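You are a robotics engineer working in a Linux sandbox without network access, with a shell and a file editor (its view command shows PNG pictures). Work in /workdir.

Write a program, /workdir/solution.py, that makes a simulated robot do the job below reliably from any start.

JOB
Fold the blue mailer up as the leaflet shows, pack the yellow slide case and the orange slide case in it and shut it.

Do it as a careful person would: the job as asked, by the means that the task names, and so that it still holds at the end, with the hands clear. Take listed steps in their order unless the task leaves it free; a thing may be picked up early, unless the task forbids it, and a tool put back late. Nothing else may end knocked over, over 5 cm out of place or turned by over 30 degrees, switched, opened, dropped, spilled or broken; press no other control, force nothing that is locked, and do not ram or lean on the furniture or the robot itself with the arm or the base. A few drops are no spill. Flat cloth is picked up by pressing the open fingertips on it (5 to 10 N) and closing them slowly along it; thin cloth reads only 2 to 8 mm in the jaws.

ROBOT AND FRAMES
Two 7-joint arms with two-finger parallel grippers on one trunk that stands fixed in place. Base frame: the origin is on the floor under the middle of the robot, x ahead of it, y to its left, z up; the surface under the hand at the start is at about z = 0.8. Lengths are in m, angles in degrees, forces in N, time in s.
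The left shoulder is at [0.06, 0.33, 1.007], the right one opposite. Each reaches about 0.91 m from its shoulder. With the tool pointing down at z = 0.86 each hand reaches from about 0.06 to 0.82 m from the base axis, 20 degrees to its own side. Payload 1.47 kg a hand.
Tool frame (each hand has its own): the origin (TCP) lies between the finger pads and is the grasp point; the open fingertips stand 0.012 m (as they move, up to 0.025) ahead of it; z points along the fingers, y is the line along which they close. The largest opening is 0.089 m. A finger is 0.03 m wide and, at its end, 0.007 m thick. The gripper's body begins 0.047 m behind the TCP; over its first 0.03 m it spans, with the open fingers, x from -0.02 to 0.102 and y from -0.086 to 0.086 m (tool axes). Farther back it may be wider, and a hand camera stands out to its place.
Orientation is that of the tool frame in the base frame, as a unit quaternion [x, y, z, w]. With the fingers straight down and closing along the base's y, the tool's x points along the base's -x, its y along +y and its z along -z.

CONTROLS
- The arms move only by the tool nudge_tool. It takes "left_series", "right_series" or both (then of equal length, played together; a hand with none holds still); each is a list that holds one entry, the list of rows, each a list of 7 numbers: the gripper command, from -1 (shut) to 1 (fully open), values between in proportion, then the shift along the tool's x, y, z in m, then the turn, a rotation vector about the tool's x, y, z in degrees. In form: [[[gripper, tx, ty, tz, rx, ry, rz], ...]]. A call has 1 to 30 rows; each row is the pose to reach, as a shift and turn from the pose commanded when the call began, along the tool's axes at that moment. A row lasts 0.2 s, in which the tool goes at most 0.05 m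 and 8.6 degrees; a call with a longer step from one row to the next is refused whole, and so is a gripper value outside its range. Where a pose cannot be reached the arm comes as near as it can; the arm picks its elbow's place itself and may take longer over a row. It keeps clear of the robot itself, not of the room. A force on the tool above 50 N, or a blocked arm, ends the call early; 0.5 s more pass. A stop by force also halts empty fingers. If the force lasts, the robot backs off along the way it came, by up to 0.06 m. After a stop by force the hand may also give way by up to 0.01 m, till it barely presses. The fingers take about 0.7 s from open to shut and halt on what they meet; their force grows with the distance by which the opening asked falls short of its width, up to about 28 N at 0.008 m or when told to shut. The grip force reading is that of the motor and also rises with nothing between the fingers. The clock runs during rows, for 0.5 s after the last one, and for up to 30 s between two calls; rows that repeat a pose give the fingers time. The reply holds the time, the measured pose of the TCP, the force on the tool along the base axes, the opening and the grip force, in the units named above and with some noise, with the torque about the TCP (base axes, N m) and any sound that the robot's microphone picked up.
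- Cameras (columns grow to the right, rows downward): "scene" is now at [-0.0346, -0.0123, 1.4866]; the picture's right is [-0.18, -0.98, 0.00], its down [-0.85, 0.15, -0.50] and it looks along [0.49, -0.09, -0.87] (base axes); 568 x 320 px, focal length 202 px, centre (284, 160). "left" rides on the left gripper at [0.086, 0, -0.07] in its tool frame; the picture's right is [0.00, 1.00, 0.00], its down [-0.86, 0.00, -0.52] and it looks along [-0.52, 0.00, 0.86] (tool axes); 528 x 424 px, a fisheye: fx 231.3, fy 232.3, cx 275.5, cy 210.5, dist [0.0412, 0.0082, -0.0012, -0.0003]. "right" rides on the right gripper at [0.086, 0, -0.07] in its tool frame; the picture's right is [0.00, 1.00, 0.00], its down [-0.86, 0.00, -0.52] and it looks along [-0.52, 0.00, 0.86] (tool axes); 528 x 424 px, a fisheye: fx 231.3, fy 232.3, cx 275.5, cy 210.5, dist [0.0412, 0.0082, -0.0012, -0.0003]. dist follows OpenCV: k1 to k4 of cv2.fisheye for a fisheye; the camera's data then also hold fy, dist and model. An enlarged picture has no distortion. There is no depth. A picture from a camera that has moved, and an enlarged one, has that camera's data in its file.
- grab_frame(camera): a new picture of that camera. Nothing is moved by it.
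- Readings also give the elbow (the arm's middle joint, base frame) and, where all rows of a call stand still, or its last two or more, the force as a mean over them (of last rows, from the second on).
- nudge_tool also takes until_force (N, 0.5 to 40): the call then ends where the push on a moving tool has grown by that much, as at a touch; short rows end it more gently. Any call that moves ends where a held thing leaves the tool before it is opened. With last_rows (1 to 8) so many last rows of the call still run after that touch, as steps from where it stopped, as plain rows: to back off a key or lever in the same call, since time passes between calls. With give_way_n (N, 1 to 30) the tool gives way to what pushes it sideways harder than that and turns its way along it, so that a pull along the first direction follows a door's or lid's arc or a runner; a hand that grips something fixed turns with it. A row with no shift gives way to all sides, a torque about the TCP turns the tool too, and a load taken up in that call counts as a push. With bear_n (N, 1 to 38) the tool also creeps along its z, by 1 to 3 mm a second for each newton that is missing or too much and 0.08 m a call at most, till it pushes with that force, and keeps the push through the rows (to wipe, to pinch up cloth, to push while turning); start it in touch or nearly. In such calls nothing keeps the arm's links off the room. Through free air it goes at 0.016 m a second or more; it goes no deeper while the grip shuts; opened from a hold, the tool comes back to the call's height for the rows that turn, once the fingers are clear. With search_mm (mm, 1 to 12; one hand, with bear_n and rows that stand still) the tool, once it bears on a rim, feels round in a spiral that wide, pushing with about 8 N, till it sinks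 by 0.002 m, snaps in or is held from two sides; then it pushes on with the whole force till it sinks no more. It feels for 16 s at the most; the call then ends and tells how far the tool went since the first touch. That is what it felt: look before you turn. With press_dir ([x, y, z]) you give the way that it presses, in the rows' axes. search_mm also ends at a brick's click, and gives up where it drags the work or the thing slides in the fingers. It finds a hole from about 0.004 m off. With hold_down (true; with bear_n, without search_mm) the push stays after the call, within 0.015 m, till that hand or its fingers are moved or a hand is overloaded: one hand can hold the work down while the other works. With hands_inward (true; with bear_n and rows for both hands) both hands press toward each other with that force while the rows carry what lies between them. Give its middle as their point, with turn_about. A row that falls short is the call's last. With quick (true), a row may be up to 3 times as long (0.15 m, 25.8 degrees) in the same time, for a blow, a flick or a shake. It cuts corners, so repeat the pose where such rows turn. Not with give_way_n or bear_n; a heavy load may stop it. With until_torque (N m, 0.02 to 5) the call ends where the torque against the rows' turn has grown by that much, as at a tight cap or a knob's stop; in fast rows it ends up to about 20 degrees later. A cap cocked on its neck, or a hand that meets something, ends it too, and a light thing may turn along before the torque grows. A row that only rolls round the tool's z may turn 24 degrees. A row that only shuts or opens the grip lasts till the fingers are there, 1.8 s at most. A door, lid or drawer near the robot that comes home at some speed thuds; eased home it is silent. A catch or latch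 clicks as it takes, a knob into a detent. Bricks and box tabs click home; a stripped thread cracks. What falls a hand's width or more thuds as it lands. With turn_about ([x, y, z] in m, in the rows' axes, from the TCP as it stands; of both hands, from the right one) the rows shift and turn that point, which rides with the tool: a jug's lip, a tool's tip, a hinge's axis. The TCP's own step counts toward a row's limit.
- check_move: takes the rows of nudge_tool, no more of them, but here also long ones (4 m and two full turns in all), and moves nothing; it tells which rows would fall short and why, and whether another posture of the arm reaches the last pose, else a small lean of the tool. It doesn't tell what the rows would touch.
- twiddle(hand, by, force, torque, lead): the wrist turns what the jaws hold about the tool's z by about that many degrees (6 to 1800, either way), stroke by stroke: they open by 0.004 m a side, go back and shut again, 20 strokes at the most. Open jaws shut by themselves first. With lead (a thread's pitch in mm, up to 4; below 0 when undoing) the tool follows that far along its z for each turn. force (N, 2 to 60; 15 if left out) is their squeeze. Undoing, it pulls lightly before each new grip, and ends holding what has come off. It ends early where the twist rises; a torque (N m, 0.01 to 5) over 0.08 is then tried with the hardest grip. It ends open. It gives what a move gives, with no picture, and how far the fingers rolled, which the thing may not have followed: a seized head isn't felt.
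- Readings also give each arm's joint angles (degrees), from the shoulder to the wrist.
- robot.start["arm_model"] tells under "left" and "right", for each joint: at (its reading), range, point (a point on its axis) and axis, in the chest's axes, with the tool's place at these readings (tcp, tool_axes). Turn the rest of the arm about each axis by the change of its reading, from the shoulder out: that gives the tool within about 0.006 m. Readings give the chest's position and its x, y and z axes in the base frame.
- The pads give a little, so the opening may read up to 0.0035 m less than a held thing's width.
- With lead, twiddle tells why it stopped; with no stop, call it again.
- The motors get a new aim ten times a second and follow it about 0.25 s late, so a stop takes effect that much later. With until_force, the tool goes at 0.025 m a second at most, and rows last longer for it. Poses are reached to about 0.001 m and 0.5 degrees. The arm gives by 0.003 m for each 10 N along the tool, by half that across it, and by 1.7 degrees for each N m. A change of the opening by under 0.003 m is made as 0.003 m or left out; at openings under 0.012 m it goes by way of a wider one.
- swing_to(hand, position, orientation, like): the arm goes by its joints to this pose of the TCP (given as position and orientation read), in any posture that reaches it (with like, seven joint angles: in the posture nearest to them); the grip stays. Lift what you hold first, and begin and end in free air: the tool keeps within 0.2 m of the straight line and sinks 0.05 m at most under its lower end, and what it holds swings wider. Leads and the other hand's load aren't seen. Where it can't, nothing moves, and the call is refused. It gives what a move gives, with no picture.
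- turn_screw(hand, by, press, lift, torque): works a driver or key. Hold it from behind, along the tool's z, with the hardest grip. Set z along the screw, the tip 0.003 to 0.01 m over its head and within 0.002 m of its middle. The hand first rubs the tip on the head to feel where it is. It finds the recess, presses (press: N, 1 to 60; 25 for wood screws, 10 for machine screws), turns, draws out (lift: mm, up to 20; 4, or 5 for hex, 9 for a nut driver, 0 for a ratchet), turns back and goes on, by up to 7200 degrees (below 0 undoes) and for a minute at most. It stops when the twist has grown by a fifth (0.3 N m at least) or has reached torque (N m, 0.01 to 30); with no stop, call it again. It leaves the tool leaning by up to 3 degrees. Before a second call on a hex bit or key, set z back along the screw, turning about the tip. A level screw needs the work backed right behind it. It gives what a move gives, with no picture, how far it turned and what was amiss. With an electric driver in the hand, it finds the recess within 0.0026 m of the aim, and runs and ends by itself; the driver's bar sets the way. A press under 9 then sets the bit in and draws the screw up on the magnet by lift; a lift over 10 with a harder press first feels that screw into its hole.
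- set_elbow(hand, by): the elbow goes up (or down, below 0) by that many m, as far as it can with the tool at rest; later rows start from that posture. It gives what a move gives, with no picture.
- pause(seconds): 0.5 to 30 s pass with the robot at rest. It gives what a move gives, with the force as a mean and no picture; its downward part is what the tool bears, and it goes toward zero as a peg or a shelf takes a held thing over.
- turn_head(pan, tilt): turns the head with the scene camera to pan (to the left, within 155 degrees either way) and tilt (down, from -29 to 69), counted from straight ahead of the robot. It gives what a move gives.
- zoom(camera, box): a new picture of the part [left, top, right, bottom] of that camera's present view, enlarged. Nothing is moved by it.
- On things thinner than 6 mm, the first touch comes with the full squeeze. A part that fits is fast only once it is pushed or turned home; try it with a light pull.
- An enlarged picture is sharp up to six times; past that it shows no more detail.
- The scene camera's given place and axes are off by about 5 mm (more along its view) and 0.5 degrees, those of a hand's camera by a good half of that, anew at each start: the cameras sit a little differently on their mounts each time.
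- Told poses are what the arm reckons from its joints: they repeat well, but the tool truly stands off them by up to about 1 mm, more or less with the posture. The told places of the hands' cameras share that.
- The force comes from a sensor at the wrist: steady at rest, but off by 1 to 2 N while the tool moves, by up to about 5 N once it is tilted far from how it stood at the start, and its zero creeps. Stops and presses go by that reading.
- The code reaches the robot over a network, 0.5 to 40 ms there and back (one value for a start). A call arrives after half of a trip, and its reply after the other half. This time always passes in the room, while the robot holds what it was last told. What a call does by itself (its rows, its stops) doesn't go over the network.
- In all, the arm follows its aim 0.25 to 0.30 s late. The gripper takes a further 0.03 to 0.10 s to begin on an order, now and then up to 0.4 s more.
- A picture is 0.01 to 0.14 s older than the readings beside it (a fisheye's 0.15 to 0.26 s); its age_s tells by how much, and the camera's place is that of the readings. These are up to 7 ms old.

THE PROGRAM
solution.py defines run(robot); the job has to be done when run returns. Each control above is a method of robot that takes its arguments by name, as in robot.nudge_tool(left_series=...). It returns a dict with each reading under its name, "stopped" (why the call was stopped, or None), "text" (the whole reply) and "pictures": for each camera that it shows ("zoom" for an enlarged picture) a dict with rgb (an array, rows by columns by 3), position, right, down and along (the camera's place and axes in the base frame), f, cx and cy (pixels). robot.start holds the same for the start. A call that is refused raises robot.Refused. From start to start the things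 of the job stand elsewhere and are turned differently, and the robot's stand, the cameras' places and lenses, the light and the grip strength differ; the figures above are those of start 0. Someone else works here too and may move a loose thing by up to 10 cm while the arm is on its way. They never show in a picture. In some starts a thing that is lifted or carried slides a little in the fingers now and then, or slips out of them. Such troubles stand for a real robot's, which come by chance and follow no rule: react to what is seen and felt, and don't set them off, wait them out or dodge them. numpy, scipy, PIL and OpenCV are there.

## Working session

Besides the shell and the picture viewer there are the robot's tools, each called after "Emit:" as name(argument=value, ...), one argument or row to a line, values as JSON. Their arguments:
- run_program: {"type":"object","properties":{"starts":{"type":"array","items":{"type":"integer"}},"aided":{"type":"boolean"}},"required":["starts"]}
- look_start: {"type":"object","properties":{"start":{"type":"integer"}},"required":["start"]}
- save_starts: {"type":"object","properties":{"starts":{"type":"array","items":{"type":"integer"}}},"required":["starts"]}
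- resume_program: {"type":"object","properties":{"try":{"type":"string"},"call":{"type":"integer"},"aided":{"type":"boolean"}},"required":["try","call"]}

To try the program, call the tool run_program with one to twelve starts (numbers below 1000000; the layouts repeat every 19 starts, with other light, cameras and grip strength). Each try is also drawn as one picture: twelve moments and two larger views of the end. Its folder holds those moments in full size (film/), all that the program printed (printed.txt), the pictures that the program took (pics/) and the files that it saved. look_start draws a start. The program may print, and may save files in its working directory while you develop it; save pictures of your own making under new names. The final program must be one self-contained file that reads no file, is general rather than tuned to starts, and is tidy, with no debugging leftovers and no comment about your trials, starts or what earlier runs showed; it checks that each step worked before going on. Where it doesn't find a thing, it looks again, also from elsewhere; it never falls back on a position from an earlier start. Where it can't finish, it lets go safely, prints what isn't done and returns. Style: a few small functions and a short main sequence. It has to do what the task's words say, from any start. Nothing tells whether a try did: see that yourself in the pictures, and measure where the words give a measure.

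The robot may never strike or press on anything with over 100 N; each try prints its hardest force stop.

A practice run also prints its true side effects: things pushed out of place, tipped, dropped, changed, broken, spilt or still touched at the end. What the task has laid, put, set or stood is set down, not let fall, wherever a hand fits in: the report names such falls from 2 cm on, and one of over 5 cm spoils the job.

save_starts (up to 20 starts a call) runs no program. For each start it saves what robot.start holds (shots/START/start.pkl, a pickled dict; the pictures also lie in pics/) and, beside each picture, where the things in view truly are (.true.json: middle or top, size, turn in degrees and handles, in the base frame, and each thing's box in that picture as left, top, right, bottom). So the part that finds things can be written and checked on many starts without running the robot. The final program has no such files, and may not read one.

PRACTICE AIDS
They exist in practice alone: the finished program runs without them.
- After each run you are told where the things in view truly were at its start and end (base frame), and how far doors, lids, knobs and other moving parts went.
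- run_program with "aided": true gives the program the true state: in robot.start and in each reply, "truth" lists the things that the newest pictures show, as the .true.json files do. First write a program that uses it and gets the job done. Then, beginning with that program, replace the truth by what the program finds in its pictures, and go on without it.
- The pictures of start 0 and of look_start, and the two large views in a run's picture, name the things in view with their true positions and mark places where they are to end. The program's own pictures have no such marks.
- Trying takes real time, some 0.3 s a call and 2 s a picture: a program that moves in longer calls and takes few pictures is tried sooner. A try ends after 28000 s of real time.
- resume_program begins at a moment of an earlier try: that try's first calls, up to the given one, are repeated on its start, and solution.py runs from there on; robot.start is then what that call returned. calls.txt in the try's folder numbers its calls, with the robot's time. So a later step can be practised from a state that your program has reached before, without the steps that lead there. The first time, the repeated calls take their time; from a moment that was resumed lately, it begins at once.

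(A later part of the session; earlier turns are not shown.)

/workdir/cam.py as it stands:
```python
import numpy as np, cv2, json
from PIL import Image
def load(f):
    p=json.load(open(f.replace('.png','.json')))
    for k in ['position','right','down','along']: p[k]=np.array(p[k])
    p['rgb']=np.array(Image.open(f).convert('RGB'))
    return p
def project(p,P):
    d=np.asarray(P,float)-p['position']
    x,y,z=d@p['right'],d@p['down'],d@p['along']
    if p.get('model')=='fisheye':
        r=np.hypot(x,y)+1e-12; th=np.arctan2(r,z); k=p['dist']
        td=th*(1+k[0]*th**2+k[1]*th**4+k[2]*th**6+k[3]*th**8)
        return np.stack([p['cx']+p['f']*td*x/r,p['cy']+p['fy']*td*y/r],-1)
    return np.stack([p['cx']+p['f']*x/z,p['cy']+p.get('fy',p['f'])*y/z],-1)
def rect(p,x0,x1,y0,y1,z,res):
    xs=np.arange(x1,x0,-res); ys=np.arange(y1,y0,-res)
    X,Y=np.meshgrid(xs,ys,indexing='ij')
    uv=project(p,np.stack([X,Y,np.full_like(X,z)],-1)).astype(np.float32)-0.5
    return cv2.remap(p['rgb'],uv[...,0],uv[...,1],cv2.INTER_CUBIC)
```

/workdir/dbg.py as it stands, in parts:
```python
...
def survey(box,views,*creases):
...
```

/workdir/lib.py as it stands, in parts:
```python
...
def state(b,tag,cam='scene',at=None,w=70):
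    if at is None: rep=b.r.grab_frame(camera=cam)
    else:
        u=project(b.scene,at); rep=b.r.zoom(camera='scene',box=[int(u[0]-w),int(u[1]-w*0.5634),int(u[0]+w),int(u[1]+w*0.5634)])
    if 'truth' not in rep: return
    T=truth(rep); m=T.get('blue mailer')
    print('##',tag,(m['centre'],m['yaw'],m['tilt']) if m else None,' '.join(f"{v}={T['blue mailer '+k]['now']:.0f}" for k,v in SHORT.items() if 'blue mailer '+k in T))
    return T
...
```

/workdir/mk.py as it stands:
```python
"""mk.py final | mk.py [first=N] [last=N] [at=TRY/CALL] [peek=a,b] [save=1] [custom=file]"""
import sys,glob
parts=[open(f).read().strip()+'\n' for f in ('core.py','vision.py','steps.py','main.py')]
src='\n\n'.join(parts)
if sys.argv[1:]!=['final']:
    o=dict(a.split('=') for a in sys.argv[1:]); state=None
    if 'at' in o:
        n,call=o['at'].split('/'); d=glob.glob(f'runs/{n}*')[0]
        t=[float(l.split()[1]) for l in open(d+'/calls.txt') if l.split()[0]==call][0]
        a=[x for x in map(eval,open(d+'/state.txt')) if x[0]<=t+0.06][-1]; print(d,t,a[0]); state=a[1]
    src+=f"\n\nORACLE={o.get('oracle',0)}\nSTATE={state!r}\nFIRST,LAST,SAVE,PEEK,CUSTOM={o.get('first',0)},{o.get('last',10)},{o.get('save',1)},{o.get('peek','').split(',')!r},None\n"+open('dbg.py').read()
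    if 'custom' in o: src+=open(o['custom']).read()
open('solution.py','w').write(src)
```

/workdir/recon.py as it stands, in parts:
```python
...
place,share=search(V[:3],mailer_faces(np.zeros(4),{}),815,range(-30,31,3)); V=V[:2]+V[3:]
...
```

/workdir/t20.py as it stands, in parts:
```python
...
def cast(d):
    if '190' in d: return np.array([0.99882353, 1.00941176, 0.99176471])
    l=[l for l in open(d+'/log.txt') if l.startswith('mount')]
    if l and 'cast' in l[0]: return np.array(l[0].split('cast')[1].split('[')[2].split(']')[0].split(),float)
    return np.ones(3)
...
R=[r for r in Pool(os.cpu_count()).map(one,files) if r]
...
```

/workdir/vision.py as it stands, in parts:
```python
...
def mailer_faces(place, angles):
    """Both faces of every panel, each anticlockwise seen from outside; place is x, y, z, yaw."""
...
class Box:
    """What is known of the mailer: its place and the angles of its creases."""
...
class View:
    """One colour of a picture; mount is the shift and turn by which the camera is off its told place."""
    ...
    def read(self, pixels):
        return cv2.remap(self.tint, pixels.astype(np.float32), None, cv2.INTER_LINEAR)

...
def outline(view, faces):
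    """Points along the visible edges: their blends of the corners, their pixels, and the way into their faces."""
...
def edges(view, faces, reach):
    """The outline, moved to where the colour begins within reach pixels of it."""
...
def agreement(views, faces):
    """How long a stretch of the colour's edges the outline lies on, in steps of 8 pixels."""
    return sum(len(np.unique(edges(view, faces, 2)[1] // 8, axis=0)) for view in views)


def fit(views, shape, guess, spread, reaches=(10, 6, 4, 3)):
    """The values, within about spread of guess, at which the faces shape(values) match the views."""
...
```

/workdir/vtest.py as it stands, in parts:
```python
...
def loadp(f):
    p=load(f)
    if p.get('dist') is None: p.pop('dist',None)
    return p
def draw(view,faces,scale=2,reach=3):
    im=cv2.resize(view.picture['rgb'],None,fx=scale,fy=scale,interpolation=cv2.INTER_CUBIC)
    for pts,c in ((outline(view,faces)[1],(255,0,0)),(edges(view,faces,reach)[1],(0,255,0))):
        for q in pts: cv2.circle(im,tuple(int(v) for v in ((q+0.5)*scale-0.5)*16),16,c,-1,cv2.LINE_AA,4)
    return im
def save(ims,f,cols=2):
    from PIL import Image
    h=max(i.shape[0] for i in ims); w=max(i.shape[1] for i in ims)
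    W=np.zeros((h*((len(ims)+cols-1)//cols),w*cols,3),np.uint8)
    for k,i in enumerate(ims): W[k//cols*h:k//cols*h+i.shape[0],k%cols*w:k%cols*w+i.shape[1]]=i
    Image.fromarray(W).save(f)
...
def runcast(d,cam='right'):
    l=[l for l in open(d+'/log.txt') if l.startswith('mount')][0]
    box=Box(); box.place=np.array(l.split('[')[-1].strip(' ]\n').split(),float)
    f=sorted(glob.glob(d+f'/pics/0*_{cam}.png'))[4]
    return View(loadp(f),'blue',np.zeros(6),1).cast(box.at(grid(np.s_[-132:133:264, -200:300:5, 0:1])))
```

View /workdir/runs/067_start210/film.png

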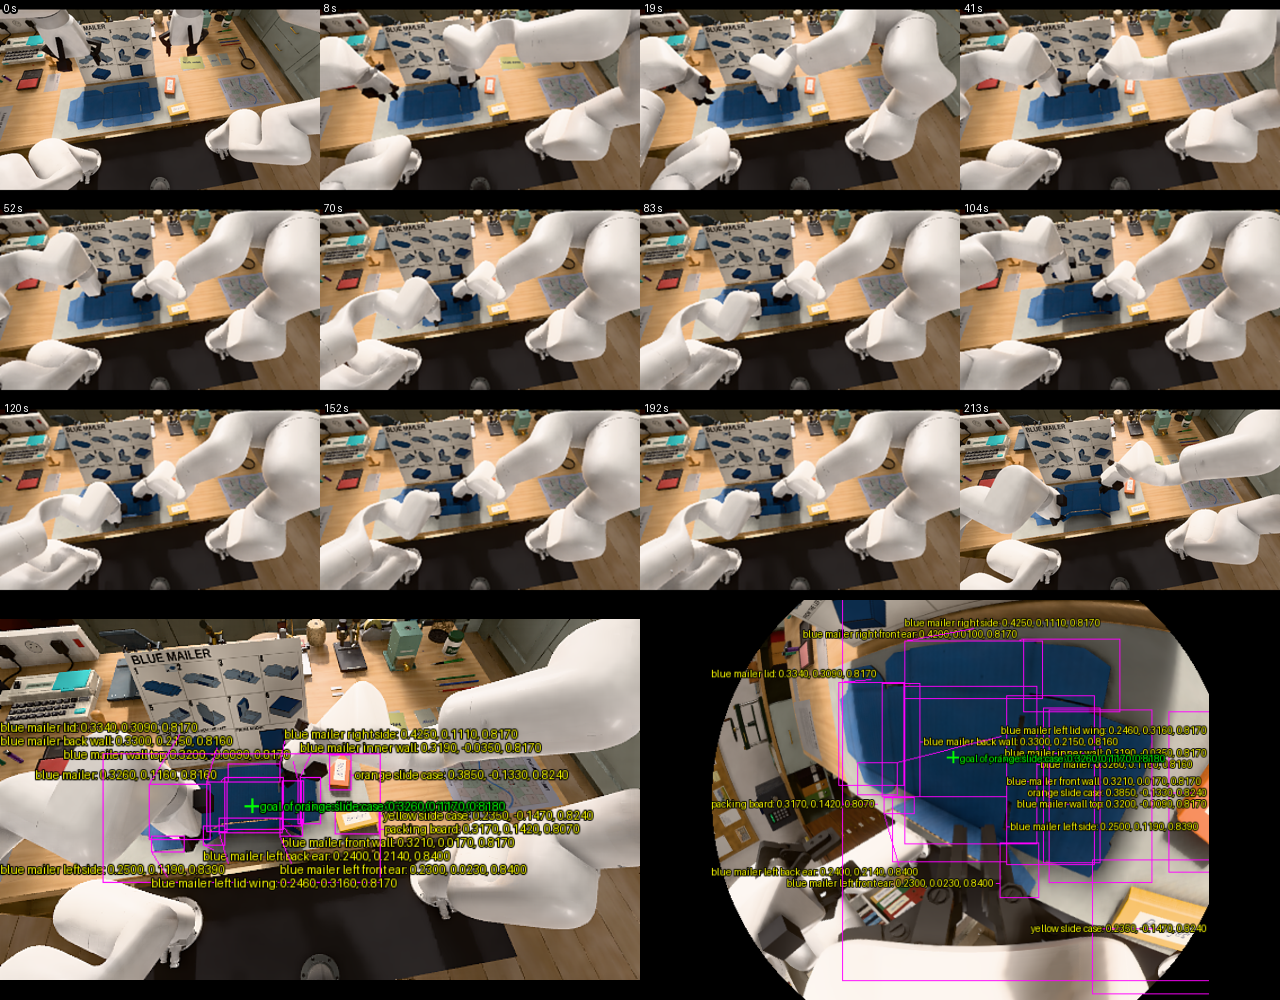

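```bash
cd /workdir && cat recon.py; cat mont.py; cd runs/067_start210/pics && python ../../../mont.py ../../../m.png 3 0.8 049_left.png 074_left.png 078_left.png 106_left.png 109_left.png 120_left.png; sed -n 30,67p ../calls.txt | tr '\n' ';'
```

```text
"""recon.py RUNDIR PIC [angles dict] -> writes RUNDIR/state.txt (for mk.py at=) with mounts, casts and the box surveyed in PIC"""
exec(open('vtest.py').read())
d=sys.argv[1]; fs=sorted(glob.glob(d+'/pics/*.png'))
fs=[f for f in fs if not f.split('/')[-1].startswith('000')]
mount={c:np.zeros(6) for c in ('left','right','scene')}
cam=lambda f:f.split('_')[-1][:-4]
V=[View(loadp(f),'blue',mount[cam(f)],np.ones(3)) for f in fs[:9]]
print([f[-14:] for f in fs[:9]])
place,share=search(V[:3],mailer_faces(np.zeros(4),{}),815,range(-30,31,3)); V=V[:2]+V[3:]
def shape(v):
    mount['left'][:],mount['right'][:]=v[4:10],v[10:]; return mailer_faces(v[:4],{})
spread=np.r_[10,10,10,3,np.tile(np.repeat((3,0.3),3),2)]
v=fit(V,shape,np.r_[place,np.zeros(12)],spread,(20,12,6,3)); v[2]=814.5; spread[2]=0; v[4:]=0
v=fit(V,shape,v,spread,(14,8,4,3)); shape(v); box=Box(); box.place=v[:4]
board=box.at(grid(np.s_[-132:133:264, -200:300:5, 0:1])); cast={'scene':np.ones(3),**{h:w.cast(board) for h,w in zip(OTHER,V[-2:])}}
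print(v.round(2),cast)
src=open('steps.py').read(); exec(src[src.index('LOCKED ='):src.index('SPRUNG')])
box.angles.update(eval(sys.argv[3]))
for n in sys.argv[2].split(','):
    f=glob.glob(f'{d}/pics/{n}_*.png')[0]; c=cam(f)
    print(n,survey(box,[View(loadp(f),'blue',mount[c],cast[c])]),box.place.round(1))
open(d+'/state.txt','w').write(repr((0,dict(mount={h:m.tolist() for h,m in mount.items()},cast={h:m.tolist() for h,m in cast.items()},place=box.place.tolist(),angles={k:float(a) for k,a in box.angles.items()})))+'\n')
open(d+'/log.txt','w').write(f'mount {v[:4].round(1)}\n')
import sys
from PIL import Image
def mont(files,out,cols=2,scale=1.0):
    ims=[Image.open(f).convert('RGB') for f in files]
    ims=[m.resize((int(m.width*scale),int(m.height*scale)),Image.LANCZOS) for m in ims]
    w=max(m.width for m in ims);h=max(m.height for m in ims)
    rows=(len(ims)+cols-1)//cols
    W=Image.new('RGB',(w*cols,h*rows))
    for i,m in enumerate(ims): W.paste(m,((i%cols)*w,(i//cols)*h))
    W.save(out)
if __name__=='__main__':
    mont(sys.argv[4:],sys.argv[1],int(sys.argv[2]),float(sys.argv[3]))
30 41.9 s grab_frame;31 47.1 s nudge_tool;32 48.9 s nudge_tool;33 50.0 s nudge_tool;34 51.2 s nudge_tool;35 52.2 s nudge_tool;36 52.9 s nudge_tool;37 53.7 s nudge_tool;38 54.5 s nudge_tool;39 55.2 s nudge_tool;40 56.0 s nudge_tool;41 56.0 s grab_frame;42 63.3 s nudge_tool;43 65.1 s nudge_tool;44 66.2 s nudge_tool;45 67.8 s nudge_tool;46 69.8 s nudge_tool;47 71.6 s nudge_tool;48 72.7 s nudge_tool;49 74.3 s nudge_tool;50 75.1 s nudge_tool;51 77.0 s nudge_tool;52 78.8 s nudge_tool;53 82.6 s nudge_tool;54 83.6 s nudge_tool;55 84.4 s nudge_tool;56 85.2 s nudge_tool;57 97.7 s pause;58 99.5 s nudge_tool;59 101.2 s nudge_tool;60 102.4 s nudge_tool;61 102.4 s grab_frame;62 103.8 s nudge_tool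;63 105.0 s nudge_tool;64 105.0 s grab_frame;65 113.9 s nudge_tool;66 115.6 s nudge_tool;67 116.8 s nudge_tool;
```

View /workdir/m.png

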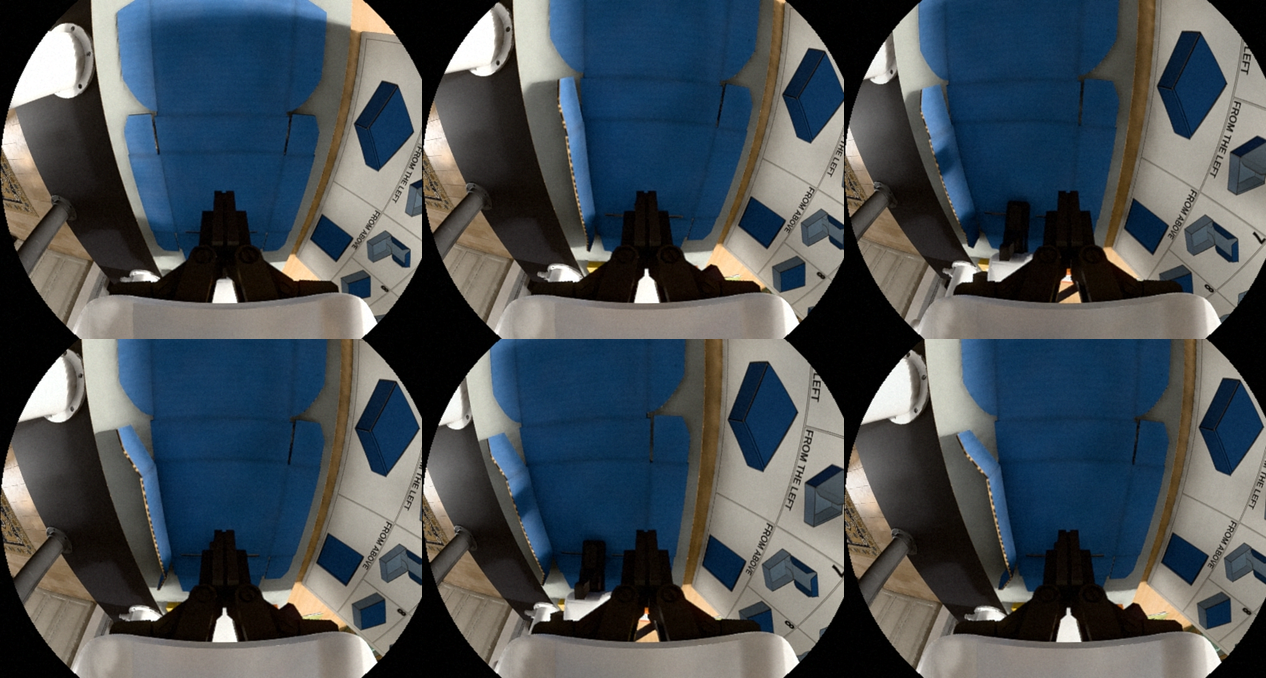

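```bash
cd /workdir && cat vtest.py; python recon.py runs/067_start210 036,049 "{}"; cat > t22.py <<'E'
exec(open('vtest.py').read())
d='runs/067_start210'
S=eval(open(d+'/state.txt').read())[1]
mount=np.array(S['mount']['left']); cast=np.array(S['cast']['left'])
box=Box(); box.place=np.array(S['place'])
for pics,exp in ((('074','078'),87),(('106','109'),87),(('120','123'),87)):
    V=[View(loadp(f'{d}/pics/{n}_left.png'),'blue',mount,cast) for n in pics]
    for e in (exp,15):
        b=Box(); b.place=box.place.copy(); b.angles['near side']=e
        print(pics,e,survey(b,V,'near side'),b.place.round(1),{k:round(v) for k,v in b.angles.items() if abs(v)>1})
    print([ (a,agreement(V,mailer_faces(b.place,{'near side':a}))) for a in range(-18,121,6)])
    print([ (a,agreement(V,mailer_faces(b.place,{'near side':a,'near back ear':-17,'near front ear':-17}))) for a in range(60,121,6)])
E
python t22.py
```

```text
import sys,json,pickle,cv2
exec(open('core.py').read()); exec(open('vision.py').read())
from cam import load
def loadp(f):
    p=load(f)
    if p.get('dist') is None: p.pop('dist',None)
    return p
def draw(view,faces,scale=2,reach=3):
    im=cv2.resize(view.picture['rgb'],None,fx=scale,fy=scale,interpolation=cv2.INTER_CUBIC)
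    for pts,c in ((outline(view,faces)[1],(255,0,0)),(edges(view,faces,reach)[1],(0,255,0))):
        for q in pts: cv2.circle(im,tuple(int(v) for v in ((q+0.5)*scale-0.5)*16),16,c,-1,cv2.LINE_AA,4)
    return im
def save(ims,f,cols=2):
    from PIL import Image
    h=max(i.shape[0] for i in ims); w=max(i.shape[1] for i in ims)
    W=np.zeros((h*((len(ims)+cols-1)//cols),w*cols,3),np.uint8)
    for k,i in enumerate(ims): W[k//cols*h:k//cols*h+i.shape[0],k%cols*w:k%cols*w+i.shape[1]]=i
    Image.fromarray(W).save(f)
import glob,functools
@functools.cache
def runcast(d,cam='right'):
    l=[l for l in open(d+'/log.txt') if l.startswith('mount')][0]
    box=Box(); box.place=np.array(l.split('[')[-1].strip(' ]\n').split(),float)
    f=sorted(glob.glob(d+f'/pics/0*_{cam}.png'))[4]
    return View(loadp(f),'blue',np.zeros(6),1).cast(box.at(grid(np.s_[-132:133:264, -200:300:5, 0:1])))
['s/001_left.png', '/002_right.png', '/003_scene.png', 's/006_left.png', '/007_right.png', 's/011_left.png', '/012_right.png', 's/016_left.png', '/017_right.png']
[ 3.1778e+02  1.1531e+02  8.1450e+02  1.8000e-01 -2.8600e+00 -3.5000e-01
  1.9700e+00  3.0000e-02 -4.0000e-02  8.0000e-02 -1.7700e+00 -1.8900e+00
 -4.6700e+00  5.0000e-02  7.0000e-02 -3.3000e-01] {'scene': array([1., 1., 1.]), 'left': array([1.01175407, 1.02531646, 0.96292948]), 'right': array([1.03985507, 1.01811594, 0.94202899])}
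036 True [3.178e+02 1.153e+02 8.145e+02 2.000e-01]
049 True [3.181e+02 1.161e+02 8.145e+02 3.000e-01]
('074', '078') 87 True [322.8 115.8 814.5  -2. ] {'near side': -6}
('074', '078') 15 True [322.8 115.9 814.5  -2.1] {'near side': -6}
[(-18, 217), (-12, 218), (-6, 240), (0, 237), (6, 222), (12, 218), (18, 216), (24, 217), (30, 220), (36, 218), (42, 216), (48, 218), (54, 220), (60, 216), (66, 199), (72, 184), (78, 186), (84, 218), (90, 175), (96, 171), (102, 177), (108, 194), (114, 195), (120, 200)]
[(60, 220), (66, 204), (72, 191), (78, 188), (84, 225), (90, 207), (96, 196), (102, 189), (108, 203), (114, 197), (120, 192)]
('106', '109') 87 True [322.8 116.3 814.5  -2.3] {'near side': 54}
('106', '109') 15 True [322.9 116.4 814.5  -2.3] {'near side': -9}
[(-18, 210), (-12, 225), (-6, 228), (0, 212), (6, 214), (12, 209), (18, 210), (24, 210), (30, 208), (36, 208), (42, 207), (48, 209), (54, 209), (60, 206), (66, 191), (72, 178), (78, 179), (84, 173), (90, 200), (96, 167), (102, 167), (108, 189), (114, 169), (120, 196)]
[(60, 211), (66, 195), (72, 185), (78, 188), (84, 188), (90, 217), (96, 180), (102, 178), (108, 192), (114, 177), (120, 188)]
('120', '123') 87 True [323.1 116.3 814.5  -2.5] {'near side': -12}
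('120', '123') 15 True [323.1 116.2 814.5  -2.5] {'near side': -12}
[(-18, 219), (-12, 236), (-6, 228), (0, 225), (6, 223), (12, 223), (18, 222), (24, 221), (30, 220), (36, 220), (42, 218), (48, 217), (54, 214), (60, 214), (66, 201), (72, 186), (78, 188), (84, 182), (90, 202), (96, 191), (102, 175), (108, 193), (114, 172), (120, 204)]
[(60, 222), (66, 209), (72, 194), (78, 194), (84, 196), (90, 219), (96, 204), (102, 189), (108, 200), (114, 187), (120, 204)]
```

```bash
cd /workdir && cat > t23.py <<'E'
exec(open('vtest.py').read())
d='runs/067_start210'
S=eval(open(d+'/state.txt').read())[1]
mount=np.array(S['mount']['left']); cast=np.array(S['cast']['left'])
V=[View(loadp(f'{d}/pics/{n}_left.png'),'blue',mount,cast) for n in ('074','078')]
place=np.array([322.8,115.8,814.5,-2.0]); ims=[]
for v in V:
    for a in (-6,84):
        ims.append(draw(v,mailer_faces(place,{'near side':a}),2,2)[:680,140:800])
    t=cv2.resize(np.uint8(np.clip(v.tint,0,1)*255),None,fx=2,fy=2)[:680,140:800]; ims.append(np.dstack([t]*3))
save(ims,'m.png',3)
from PIL import Image
m=Image.open('m.png'); m.resize((m.width*3//4,m.height*3//4),Image.LANCZOS).save('m.png')
E
python t23.py
```

```text
(no output)
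```

View /workdir/m.png

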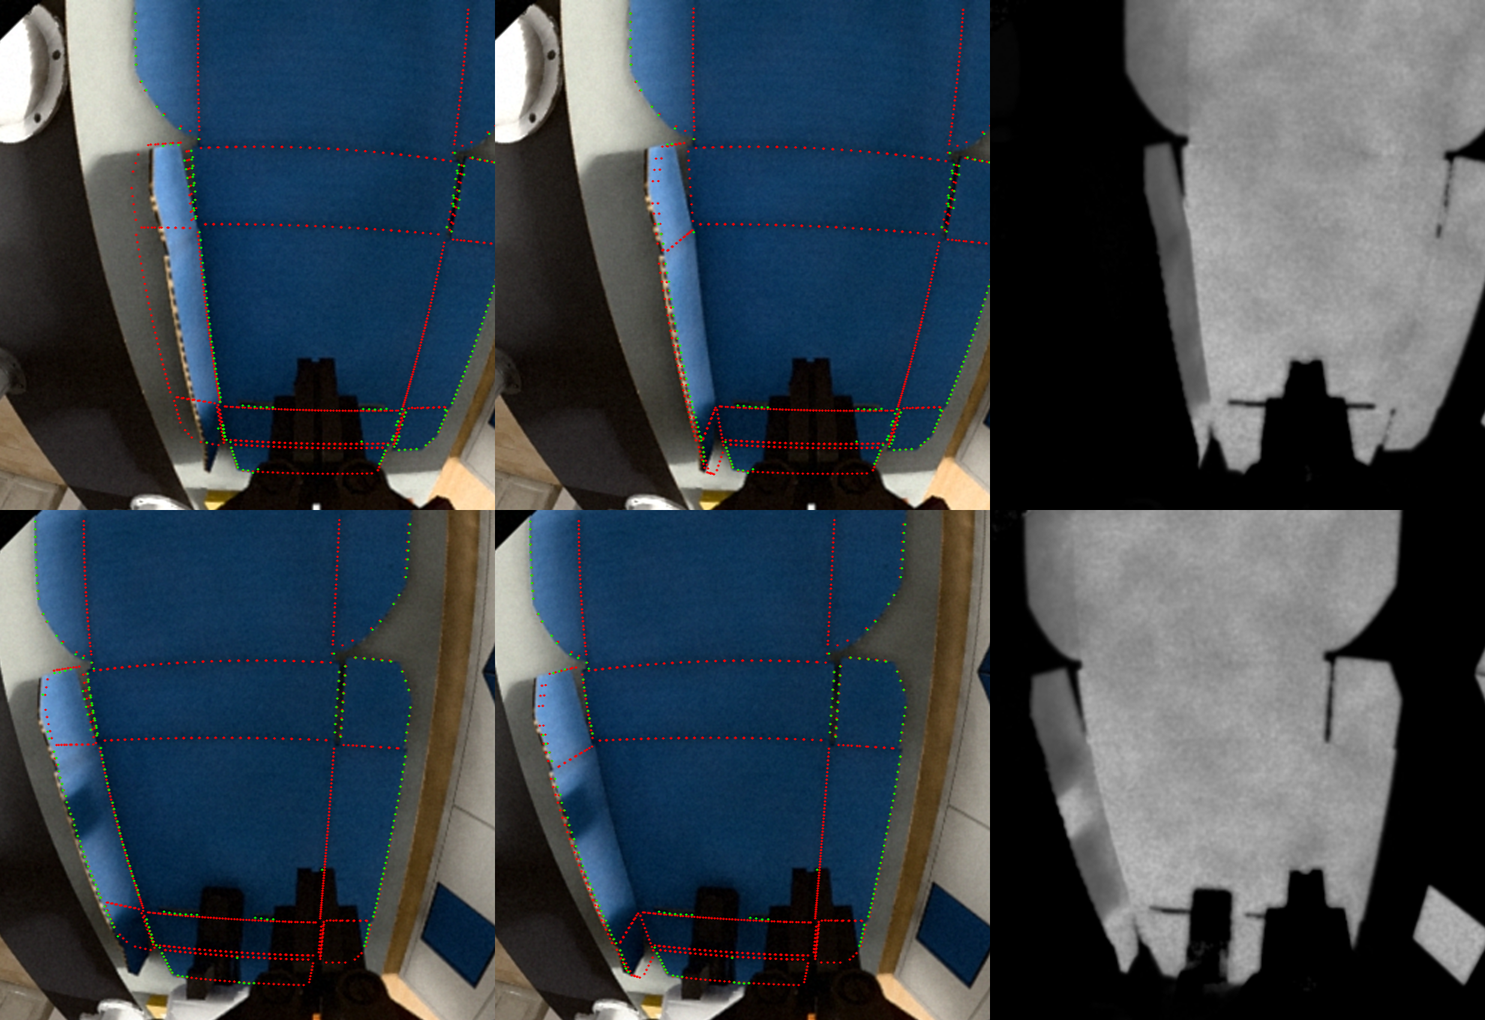

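```bash
cd /workdir; nproc; for r in $(ls runs | cut -c1-3 | sort -u); do n=$(ls runs/${r}_*/sv*.pkl 2>/dev/null | wc -l); [ $n -gt 0 ] && echo -n "$r:$n "; done; echo; cat t14.py; cat t13.py | head -40; du -sh runs; df -h . | tail -1
```

```text
2
032:14 033:64 036:1 037:75 038:185 039:21 042:276 048:33 061:6 062:6 063:3 064:298 
exec(open('vtest.py').read())
d=sys.argv[1]; lo,hi=int(sys.argv[2]),int(sys.argv[3])
for f in sorted(glob.glob(d+'/pics/*.png')):
    n=int(f.split('/')[-1][:3])
    if not lo<=n<=hi or 'scene' in f: continue
    p=loadp(f); ty=np.array(p['right']); tz=0.86*np.array(p['along'])-0.52*np.array(p['down']); tz/=np.linalg.norm(tz); tx=np.cross(ty,tz)
    tcp=1000*np.array(p['position'])-86*tx+70*tz
    print(f.split('/')[-1],tcp.round(1),'yaw',np.degrees(np.arctan2(-tx[1],-tx[0])).round(1),'tz',tz.round(2))
exec(open('vtest.py').read())
import os
R={'y':[],'o':[]}
def rim(p,mount,cast,a,tag):
    v=View(p,'blue',mount,1)
    c=1000*np.array(a['centre'])+8.5*Z
    P=np.array([(x,y,0) for x in range(-46,47,4) for y in (-22,22)]+[(x,y,0) for x in (-46,46) for y in range(-22,23,4)])
    best=None
    for dy in (0,90):
        q=v.project(c+turn(Z,a['yaw']+dy).apply(P))
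        if q.min()<3 or q[:,1].max()>330: continue
        col=cv2.remap(cv2.GaussianBlur(p['rgb'].astype(np.float32),(0,0),0.7),np.float32(q[None]),None,cv2.INTER_LINEAR)[0]
        r,g,b=(col/cast).T
        sat=np.median((r-b)/(r+b+20))
        if best is None or sat>best[0]: best=(sat,np.median((r-g)/(r+g+20)),np.median((g-b)/(g+b+20)),np.median((r-g)/np.maximum(r-b,1)),*np.median(col,0))
    if best and best[0]>0.12: R[a['name'][0]].append((*best,tag))
for s in range(200):
    if not os.path.exists(f'shots/{s}'): continue
    f=f'shots/{s}/pics/000_right.png'; p=loadp(f)
    t=json.load(open(f.replace('.png','.true.json'))); t=t['things'] if isinstance(t,dict) else t
    T={a['name']:a for a in t}; box=Box(); box.place=np.r_[1000*np.array(T['blue mailer']['centre'][:2]),815,0]
    v=View(p,'blue',np.zeros(6),1); cast=v.cast(box.at(grid(np.s_[-132:133:264, -200:300:5, 0:1])))
    for n in ('yellow','orange'):
        a=T.get(n+' slide case')
        if a: rim(p,np.zeros(6),cast,a,f's{s}')
for f in sorted(glob.glob('runs/0[345]*/cs*.pkl')):
    d=pickle.load(open(f,'rb'))
    try: cast=runcast(f.rsplit('/',1)[0])
    except Exception: continue
    for k,a in (d.get('truth') or {}).items():
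        p,m=d['views'][-1]
        rim(p,m,cast,a,f[5:-4])
pickle.dump(R,open('rim.pkl','wb'))
im=np.full((600,900,3),255,np.uint8)
for n,c in (('y',(200,180,0)),('o',(255,60,0))):
    A=np.array([x[:-1] for x in R[n]]); print(n,len(A)); print(np.percentile(A,[0,2,10,50,90,98,100],axis=0).round(2))
    for x in A: cv2.circle(im,(int(50+x[2]*900),int(550-x[1]*1100)),3,c,-1)
for g in np.arange(0,1,.1): cv2.putText(im,f'{g:.1f}',(int(40+g*900),590),0,.4,(0,0,0)); cv2.putText(im,f'{g:.1f}',(0,int(550-g*1100)),0,.4,(0,0,0))
save([im],'pics/a.png',1)
for x in sorted(R['y'],key=lambda x:-x[3])[:6]: print('y',np.round(x[:-1],2),x[-1])
2.2G	runs
/dev/vda        252G  3.8G   78G   5% /
```

```bash
cd /workdir && cat > t24.py <<'E'
"""margins of the crease-angle score for several variants; t24.py PART NPARTS"""
exec(open('vtest.py').read())
import os
os.environ['OMP_NUM_THREADS']='1'; cv2.setNumThreads(1)
def parts(view,faces):
    blends,pixels,inward=outline(view,faces)
    if not len(pixels): return np.zeros(5)
    _,p,n=edges(view,faces,2); cells=lambda q:len(np.unique(q//8,axis=0))
    if len(p): i,o=(view.read((p+k*n)[None])[0] for k in (1.5,-1.5)); o2=view.read((p-2.5*n)[None])[0]
    else: i=o=o2=np.zeros(0)
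    ins=view.read((pixels[:,None]+np.array([0,2,4])[:,None]*inward[:,None])).max(1)
    return np.array([cells(p),cells(p[o<i/2]),cells(p[o<0.25]),cells(p[np.minimum(o,o2)<0.25]),cells(pixels[ins<0.2])])
items=[]
for f in sorted(glob.glob('runs/0[346]*/sv*.pkl')):
    if f[5:8] in ('032','033','036','037'): continue
    items.append(f)
part,n=map(int,sys.argv[1:3]); R=[]
def curves(tag,V,place,angles,creases,expected):
    names=[k for k,a in angles.items() if abs(a)>5]
    v=fit(V,lambda v:mailer_faces(v,angles),place,np.array([2,2,0,.5]),(4,3))
    for c in creases:
        A=np.arange(-18,121,3)
        C=np.array([sum(parts(w,mailer_faces(v,{**expected,**{k:angles[k] for k in creases},c:a})) for w in V)/len(V) for a in A])
        R.append((tag,c,angles[c],expected[c],A,C))
for f in items[part::n]:
    d=pickle.load(open(f,'rb'))
    if not d['creases'] or d['place'] is None or any(c not in d['angles'] for c in d['creases']): continue
    try: cast=[runcast(f.rsplit('/',1)[0])]
    except Exception: cast=[np.ones(3)]
    V=[View(p,'blue',m,cast[0]) for p,m in d['views']]
    place=np.r_[d['place'][:2],d['before'][0][2],d['place'][3]]
    curves(f[5:-4],V,place,{**d['before'][1],**d['angles']},d['creases'],d['before'][1])
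if part==0:
    d='runs/067_start210'; S=eval(open(d+'/state.txt').read())[1]
    for pics,a in ((('074','078'),84),(('106','109'),90),(('120','123'),92)):
        V=[View(loadp(f'{d}/pics/{n}_left.png'),'blue',np.array(S['mount']['left']),np.array(S['cast']['left'])) for n in pics]
        curves('210/'+pics[0],V,np.array([322.8,116,814.5,-2.2]),{'near side':a},['near side'],{'near side':87})
pickle.dump(R,open(f't24_{part}.pkl','wb'))
E
export OMP_NUM_THREADS=1 OPENBLAS_NUM_THREADS=1; time (python t24.py 0 2 & python t24.py 1 2; wait)
```

```text
Still running in the background as job /tmp/bash_jobs.1000/e9b689838cb8 (pid 3334).
```

```bash
cd /workdir; cat /tmp/bash_jobs.1000/e9b689838cb8/{rc,stdout,stderr} 2>&1 | tail; ls -la t24_*.pkl; ps aux | grep t24 | head
```

```text
0

real	12m9.058s
user	23m27.971s
sys	0m1.875s
-rw-r--r-- 1 agent agent 553927 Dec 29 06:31 t24_0.pkl
-rw-r--r-- 1 agent agent 568181 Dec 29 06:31 t24_1.pkl
agent     3361  0.0  0.0   4320  2656 ?        S    06:32   0:00 grep t24
```

```bash
cd /workdir && cat > t25.py <<'E'
import pickle,numpy as np,collections
R=pickle.load(open('t24_0.pkl','rb'))+pickle.load(open('t24_1.pkl','rb')); print(len(R))
W={'now':(1,0,0,0,0),'half':(0,1,0,0,0),'o.25':(0,0,1,0,0),'o2':(0,0,0,1,0),'now-neg':(1,0,0,0,-1),'half-neg':(0,1,0,0,-1),'o.25-neg':(0,0,1,0,-1),'o.25-.5neg':(0,0,1,0,-.5)}
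for name,w in W.items():
    M=collections.defaultdict(list); E=collections.defaultdict(list)
    for tag,c,true,exp,A,C in R:
        s=C@w; near=abs(A-true)<=6; far=abs(A-true)>15
        k=c.replace('near ','').replace('far ','')
        M[k].append((s[near].max()-s[far].max(),tag,c,true,A[far][s[far].argmax()]))
        E[k].append(A[np.argmax(s-abs(A-exp)/6)]-true)
    print('==',name)
    for k,v in M.items():
        m=np.array([x[0] for x in v]); e=np.array(E[k])
        print(f'  {k:11s} n={len(m):3d} margin min {m.min():6.1f} p5 {np.percentile(m,5):6.1f} med {np.median(m):6.1f} | wrong>15: {(abs(e)>15).sum()}  >7: {(abs(e)>7).sum()} bias {np.median(e):.1f}', [round(x[0]) for x in v if x[1].startswith('210')] or '')
E
python t25.py
```

```text
474
== now
  side        n= 73 margin min  -18.0 p5   -5.7 med    1.5 | wrong>15: 2  >7: 2 bias -0.4 [-14, -14, -18]
  front ear   n= 68 margin min    7.0 p5    8.2 med   10.8 | wrong>15: 0  >7: 0 bias -0.5 
  front wall  n= 73 margin min   -9.0 p5    6.5 med   15.0 | wrong>15: 1  >7: 6 bias 0.5 
  wing        n= 69 margin min    2.5 p5    3.0 med    5.0 | wrong>15: 0  >7: 0 bias 0.2 
  back wall   n= 31 margin min   32.5 p5   35.2 med   43.5 | wrong>15: 0  >7: 0 bias 1.9 
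  back ear    n= 68 margin min    7.0 p5    8.0 med   10.0 | wrong>15: 0  >7: 0 bias 0.1 
  inner wall  n= 34 margin min   18.0 p5   18.3 med   23.5 | wrong>15: 0  >7: 0 bias 1.6 
  tuck        n= 33 margin min   13.0 p5   15.3 med   16.5 | wrong>15: 0  >7: 0 bias -1.2 
  lid         n= 25 margin min   -4.5 p5   -4.2 med    0.5 | wrong>15: 1  >7: 4 bias 2.9 
== half
  side        n= 73 margin min   -4.5 p5    0.3 med    4.5 | wrong>15: 0  >7: 0 bias -0.3 [2, -1, -4]
  front ear   n= 68 margin min    7.0 p5    8.0 med   11.0 | wrong>15: 0  >7: 0 bias -0.5 
  front wall  n= 73 margin min   -8.5 p5    7.0 med   10.5 | wrong>15: 1  >7: 11 bias 0.5 
  wing        n= 69 margin min    2.5 p5    3.2 med    5.5 | wrong>15: 0  >7: 0 bias 0.1 
  back wall   n= 31 margin min   32.5 p5   34.8 med   43.0 | wrong>15: 0  >7: 0 bias 1.9 
  back ear    n= 68 margin min    7.5 p5    8.2 med   10.0 | wrong>15: 0  >7: 0 bias 0.1 
  inner wall  n= 34 margin min   18.0 p5   18.3 med   23.5 | wrong>15: 0  >7: 0 bias 1.6 
  tuck        n= 33 margin min   15.0 p5   15.5 med   16.5 | wrong>15: 0  >7: 0 bias -1.2 
  lid         n= 25 margin min   -4.5 p5   -4.4 med   -1.0 | wrong>15: 4  >7: 5 bias 3.3 
== o.25
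  side        n= 73 margin min   -4.5 p5    1.1 med    4.5 | wrong>15: 0  >7: 0 bias -0.3 [3, -2, -4]
  front ear   n= 68 margin min    7.0 p5    8.2 med   10.8 | wrong>15: 0  >7: 0 bias -0.5 
  front wall  n= 73 margin min   -8.5 p5    6.8 med   10.5 | wrong>15: 1  >7: 10 bias 0.5 
  wing        n= 69 margin min    2.5 p5    3.2 med    5.5 | wrong>15: 0  >7: 0 bias 0.1 
  back wall   n= 31 margin min   32.5 p5   34.8 med   43.0 | wrong>15: 0  >7: 0 bias 1.9 
  back ear    n= 68 margin min    7.5 p5    8.2 med   10.0 | wrong>15: 0  >7: 0 bias 0.1 
  inner wall  n= 34 margin min   18.0 p5   18.3 med   23.5 | wrong>15: 0  >7: 0 bias 1.6 
  tuck        n= 33 margin min   15.0 p5   15.5 med   16.5 | wrong>15: 0  >7: 0 bias -1.2 
  lid         n= 25 margin min   -4.0 p5   -4.0 med   -1.0 | wrong>15: 5  >7: 7 bias 3.7 
== o2
  side        n= 73 margin min   -3.5 p5    0.8 med    4.5 | wrong>15: 0  >7: 0 bias -0.3 [4, -2, -4]
  front ear   n= 68 margin min    7.0 p5    8.0 med   10.8 | wrong>15: 0  >7: 0 bias -0.5 
  front wall  n= 73 margin min   -8.0 p5    6.8 med   10.5 | wrong>15: 1  >7: 10 bias 0.5 
  wing        n= 69 margin min    2.5 p5    3.2 med    5.5 | wrong>15: 0  >7: 0 bias 0.1 
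  back wall   n= 31 margin min   32.5 p5   34.8 med   43.5 | wrong>15: 0  >7: 0 bias 1.9 
  back ear    n= 68 margin min    7.0 p5    8.2 med   10.0 | wrong>15: 0  >7: 0 bias 0.1 
  inner wall  n= 34 margin min   18.0 p5   18.3 med   23.5 | wrong>15: 0  >7: 0 bias 1.6 
  tuck        n= 33 margin min   15.0 p5   15.5 med   16.5 | wrong>15: 0  >7: 0 bias -1.2 
  lid         n= 25 margin min   -4.0 p5   -4.0 med   -1.0 | wrong>15: 5  >7: 7 bias 3.5 
== now-neg
  side        n= 73 margin min  -25.5 p5  -16.3 med   -7.0 | wrong>15: 47  >7: 48 bias 20.8 [-20, -20, -26]
  front ear   n= 68 margin min    7.5 p5    9.7 med   12.8 | wrong>15: 0  >7: 0 bias -0.5 
  front wall  n= 73 margin min   -4.0 p5    3.3 med   13.0 | wrong>15: 3  >7: 3 bias 0.7 
  wing        n= 69 margin min   -9.5 p5   -7.8 med   -2.5 | wrong>15: 5  >7: 29 bias 6.4 
  back wall   n= 31 margin min   27.0 p5   29.2 med   37.5 | wrong>15: 0  >7: 0 bias 0.9 
  back ear    n= 68 margin min    6.5 p5    8.2 med   10.5 | wrong>15: 0  >7: 0 bias 0.2 
  inner wall  n= 34 margin min   -2.5 p5   -0.4 med    4.5 | wrong>15: 0  >7: 8 bias 2.6 
  tuck        n= 33 margin min   -3.0 p5   -1.6 med    1.0 | wrong>15: 0  >7: 0 bias -0.6 
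  lid         n= 25 margin min    0.0 p5    1.5 med    8.5 | wrong>15: 0  >7: 1 bias 1.5 
== half-neg
  side        n= 73 margin min  -15.0 p5  -11.9 med   -7.0 | wrong>15: 44  >7: 47 bias 18.9 [-6, -14, -15]
  front ear   n= 68 margin min    7.5 p5    9.5 med   12.5 | wrong>15: 0  >7: 0 bias -0.5 
  front wall  n= 73 margin min   -4.0 p5    2.3 med   10.5 | wrong>15: 3  >7: 3 bias 0.6 
  wing        n= 69 margin min   -9.5 p5   -6.8 med   -2.0 | wrong>15: 4  >7: 24 bias 6.2 
  back wall   n= 31 margin min   27.0 p5   29.5 med   38.0 | wrong>15: 0  >7: 0 bias 0.9 
  back ear    n= 68 margin min    6.5 p5    8.0 med   10.5 | wrong>15: 0  >7: 0 bias 0.1 
  inner wall  n= 34 margin min   -2.5 p5   -0.4 med    4.5 | wrong>15: 0  >7: 8 bias 2.6 
  tuck        n= 33 margin min   -0.5 p5    0.0 med    1.5 | wrong>15: 0  >7: 0 bias -0.6 
  lid         n= 25 margin min   -1.0 p5   -0.4 med    7.0 | wrong>15: 0  >7: 1 bias 1.0 
== o.25-neg
  side        n= 73 margin min  -15.5 p5  -12.4 med   -6.0 | wrong>15: 42  >7: 46 bias 18.8 [-6, -14, -16]
  front ear   n= 68 margin min    8.0 p5    9.5 med   12.5 | wrong>15: 0  >7: 0 bias -0.5 
  front wall  n= 73 margin min   -4.5 p5    2.3 med   10.5 | wrong>15: 3  >7: 3 bias 0.6 
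  wing        n= 69 margin min   -9.5 p5   -6.8 med   -2.0 | wrong>15: 4  >7: 23 bias 6.1 
  back wall   n= 31 margin min   27.0 p5   29.5 med   38.0 | wrong>15: 0  >7: 0 bias 0.9 
  back ear    n= 68 margin min    6.5 p5    8.0 med   10.5 | wrong>15: 0  >7: 0 bias 0.1 
  inner wall  n= 34 margin min   -2.5 p5   -0.4 med    4.5 | wrong>15: 0  >7: 8 bias 2.6 
  tuck        n= 33 margin min   -0.5 p5   -0.2 med    1.5 | wrong>15: 0  >7: 0 bias -0.6 
  lid         n= 25 margin min   -1.5 p5   -0.5 med    7.0 | wrong>15: 0  >7: 1 bias 1.5 
== o.25-.5neg
  side        n= 73 margin min   -8.2 p5   -4.5 med   -0.5 | wrong>15: 6  >7: 7 bias 0.6 [-1, -4, -8]
  front ear   n= 68 margin min    8.2 p5    8.8 med   11.8 | wrong>15: 0  >7: 0 bias -0.5 
  front wall  n= 73 margin min   -2.5 p5    5.9 med   11.2 | wrong>15: 2  >7: 2 bias 0.6 
  wing        n= 69 margin min   -2.5 p5   -0.8 med    1.2 | wrong>15: 0  >7: 2 bias 1.7 
  back wall   n= 31 margin min   27.2 p5   33.2 med   42.5 | wrong>15: 0  >7: 0 bias 1.6 
  back ear    n= 68 margin min    7.0 p5    8.2 med   10.4 | wrong>15: 0  >7: 0 bias 0.1 
  inner wall  n= 34 margin min    7.8 p5    9.7 med   14.6 | wrong>15: 0  >7: 0 bias 1.8 
  tuck        n= 33 margin min    8.8 p5    9.0 med   10.2 | wrong>15: 0  >7: 0 bias -0.9 
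  lid         n= 25 margin min   -2.5 p5   -2.2 med    1.5 | wrong>15: 0  >7: 1 bias 2.5 
```

```bash
cd /workdir && cat > t26.py <<'E'
exec(open('t24.py').read().split('items=[]')[0])
part,n=map(int,sys.argv[1:3]); R=[]
A=np.arange(-18,121,3)
def curves(tag,V,place,angles,c,expected):
    v=fit(V,lambda v:mailer_faces(v,angles),place,np.array([2,2,0,.5]),(4,3)); end=c.split()[0]
    C={e:np.array([sum(parts(w,mailer_faces(v,{**expected,c:a,end+' back ear':e,end+' front ear':e})) for w in V)/len(V) for a in A]) for e in (0,-15)}
    R.append((tag,c,angles.get(c,0),angles.get(end+' back ear'),angles.get(end+' front ear'),A,C))
fs=[f for f in sorted(glob.glob('runs/0[46]*/sv0[1-7].pkl'))]
k=0
for f in fs:
    d=pickle.load(open(f,'rb'))
    if d['place'] is None: continue
    todo=[]
    if d['creases']==('near side',): todo=['near side','far side']
    elif d['creases']==('far side',): todo=['far side']
    elif not d['creases'] and f.endswith('sv03.pkl') and d['angles'].get('near side',9)<1: todo=['near side']
    if not todo: continue
    k+=1
    if k%n!=part: continue
    cast=runcast(f.rsplit('/',1)[0]); V=[View(p,'blue',m,cast) for p,m in d['views']]
    place=np.r_[d['place'][:2],d['before'][0][2],d['place'][3]]
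    for c in todo: curves(f[5:-4],V,place,{**d['before'][1],**d['angles']},c,d['before'][1])
if part==0:
    d='runs/067_start210'; S=eval(open(d+'/state.txt').read())[1]
    for pics,a in ((('074','078'),84),(('106','109'),90),(('120','123'),92)):
        V=[View(loadp(f'{d}/pics/{n}_left.png'),'blue',np.array(S['mount']['left']),np.array(S['cast']['left'])) for n in pics]
        curves('210/'+pics[0],V,np.array([322.8,116,814.5,-2.2]),{'near side':a},'near side',{'near side':87})
pickle.dump(R,open(f't26_{part}.pkl','wb'))
E
export OMP_NUM_THREADS=1 OPENBLAS_NUM_THREADS=1; time (python t26.py 0 2 & python t26.py 1 2; wait)
```

```text
Traceback (most recent call last):
  File "/workdir/t26.py", line 20, in <module>
    cast=runcast(f.rsplit('/',1)[0]); V=[View(p,'blue',m,cast) for p,m in d['views']]
  File "<string>", line 24, in runcast
IndexError: list index out of range
Traceback (most recent call last):
  File "/workdir/t26.py", line 20, in <module>
    cast=runcast(f.rsplit('/',1)[0]); V=[View(p,'blue',m,cast) for p,m in d['views']]
  File "<string>", line 24, in runcast
IndexError: list index out of range

real	0m1.079s
user	0m1.628s
sys	0m0.192s
```

```bash
cd /workdir && grep -h "^mount" runs/042_start57/log.txt runs/064_start76/log.txt runs/048*/log.txt; python - <<'E'
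s=open('t26.py').read()
s=s.replace("cast=runcast(f.rsplit('/',1)[0]);","l=[l for l in open(f.rsplit('/',1)[0]+'/log.txt') if l.startswith('mount')]; cast=np.array(l[0].split('cast')[1].split(']')[0].strip(' [').split(),float) if l and 'cast' in l[0] else np.ones(3);")
open('t26.py','w').write(s)
E
export OMP_NUM_THREADS=1 OPENBLAS_NUM_THREADS=1; time (python t26.py 0 2 & python t26.py 1 2; wait)
```

```text
mount [-0.87  2.03 -3.16  0.35 -0.04 -0.08] [ 3.6   0.51  4.86 -0.09 -0.07  0.35] cast [0.99 1.03 0.98] [0.97 1.03 0.99] [330.   19.  814.9   0.1]
mount [ 2.6  -0.24 -2.21 -0.19 -0.1  -0.44] [ 0.35 -3.18 -2.86 -0.04  0.05 -0.36] cast [0.98 1.02 1.  ] [1.04 1.02 0.94] [331.1  18.9 814.5  -0.1]
mount [-2.06  1.13 -4.19  0.04  0.19 -0.28] [-0.36 -2.09  2.87  0.06  0.01 -0.29] cast [1.01 1.01 0.98] [0.98 1.02 1.  ] [317.2 113.6 814.6  -0. ]
mount [ 2.75  1.66 -2.59 -0.04  0.04 -0.02] [ 3.2  -1.85  6.53  0.29  0.03  0.16] cast [0.97 1.04 0.99] [1.   1.03 0.97] [320.5  52.2 814.4  -0.4]
real	4m55.305s
user	9m1.452s
sys	0m0.499s
```

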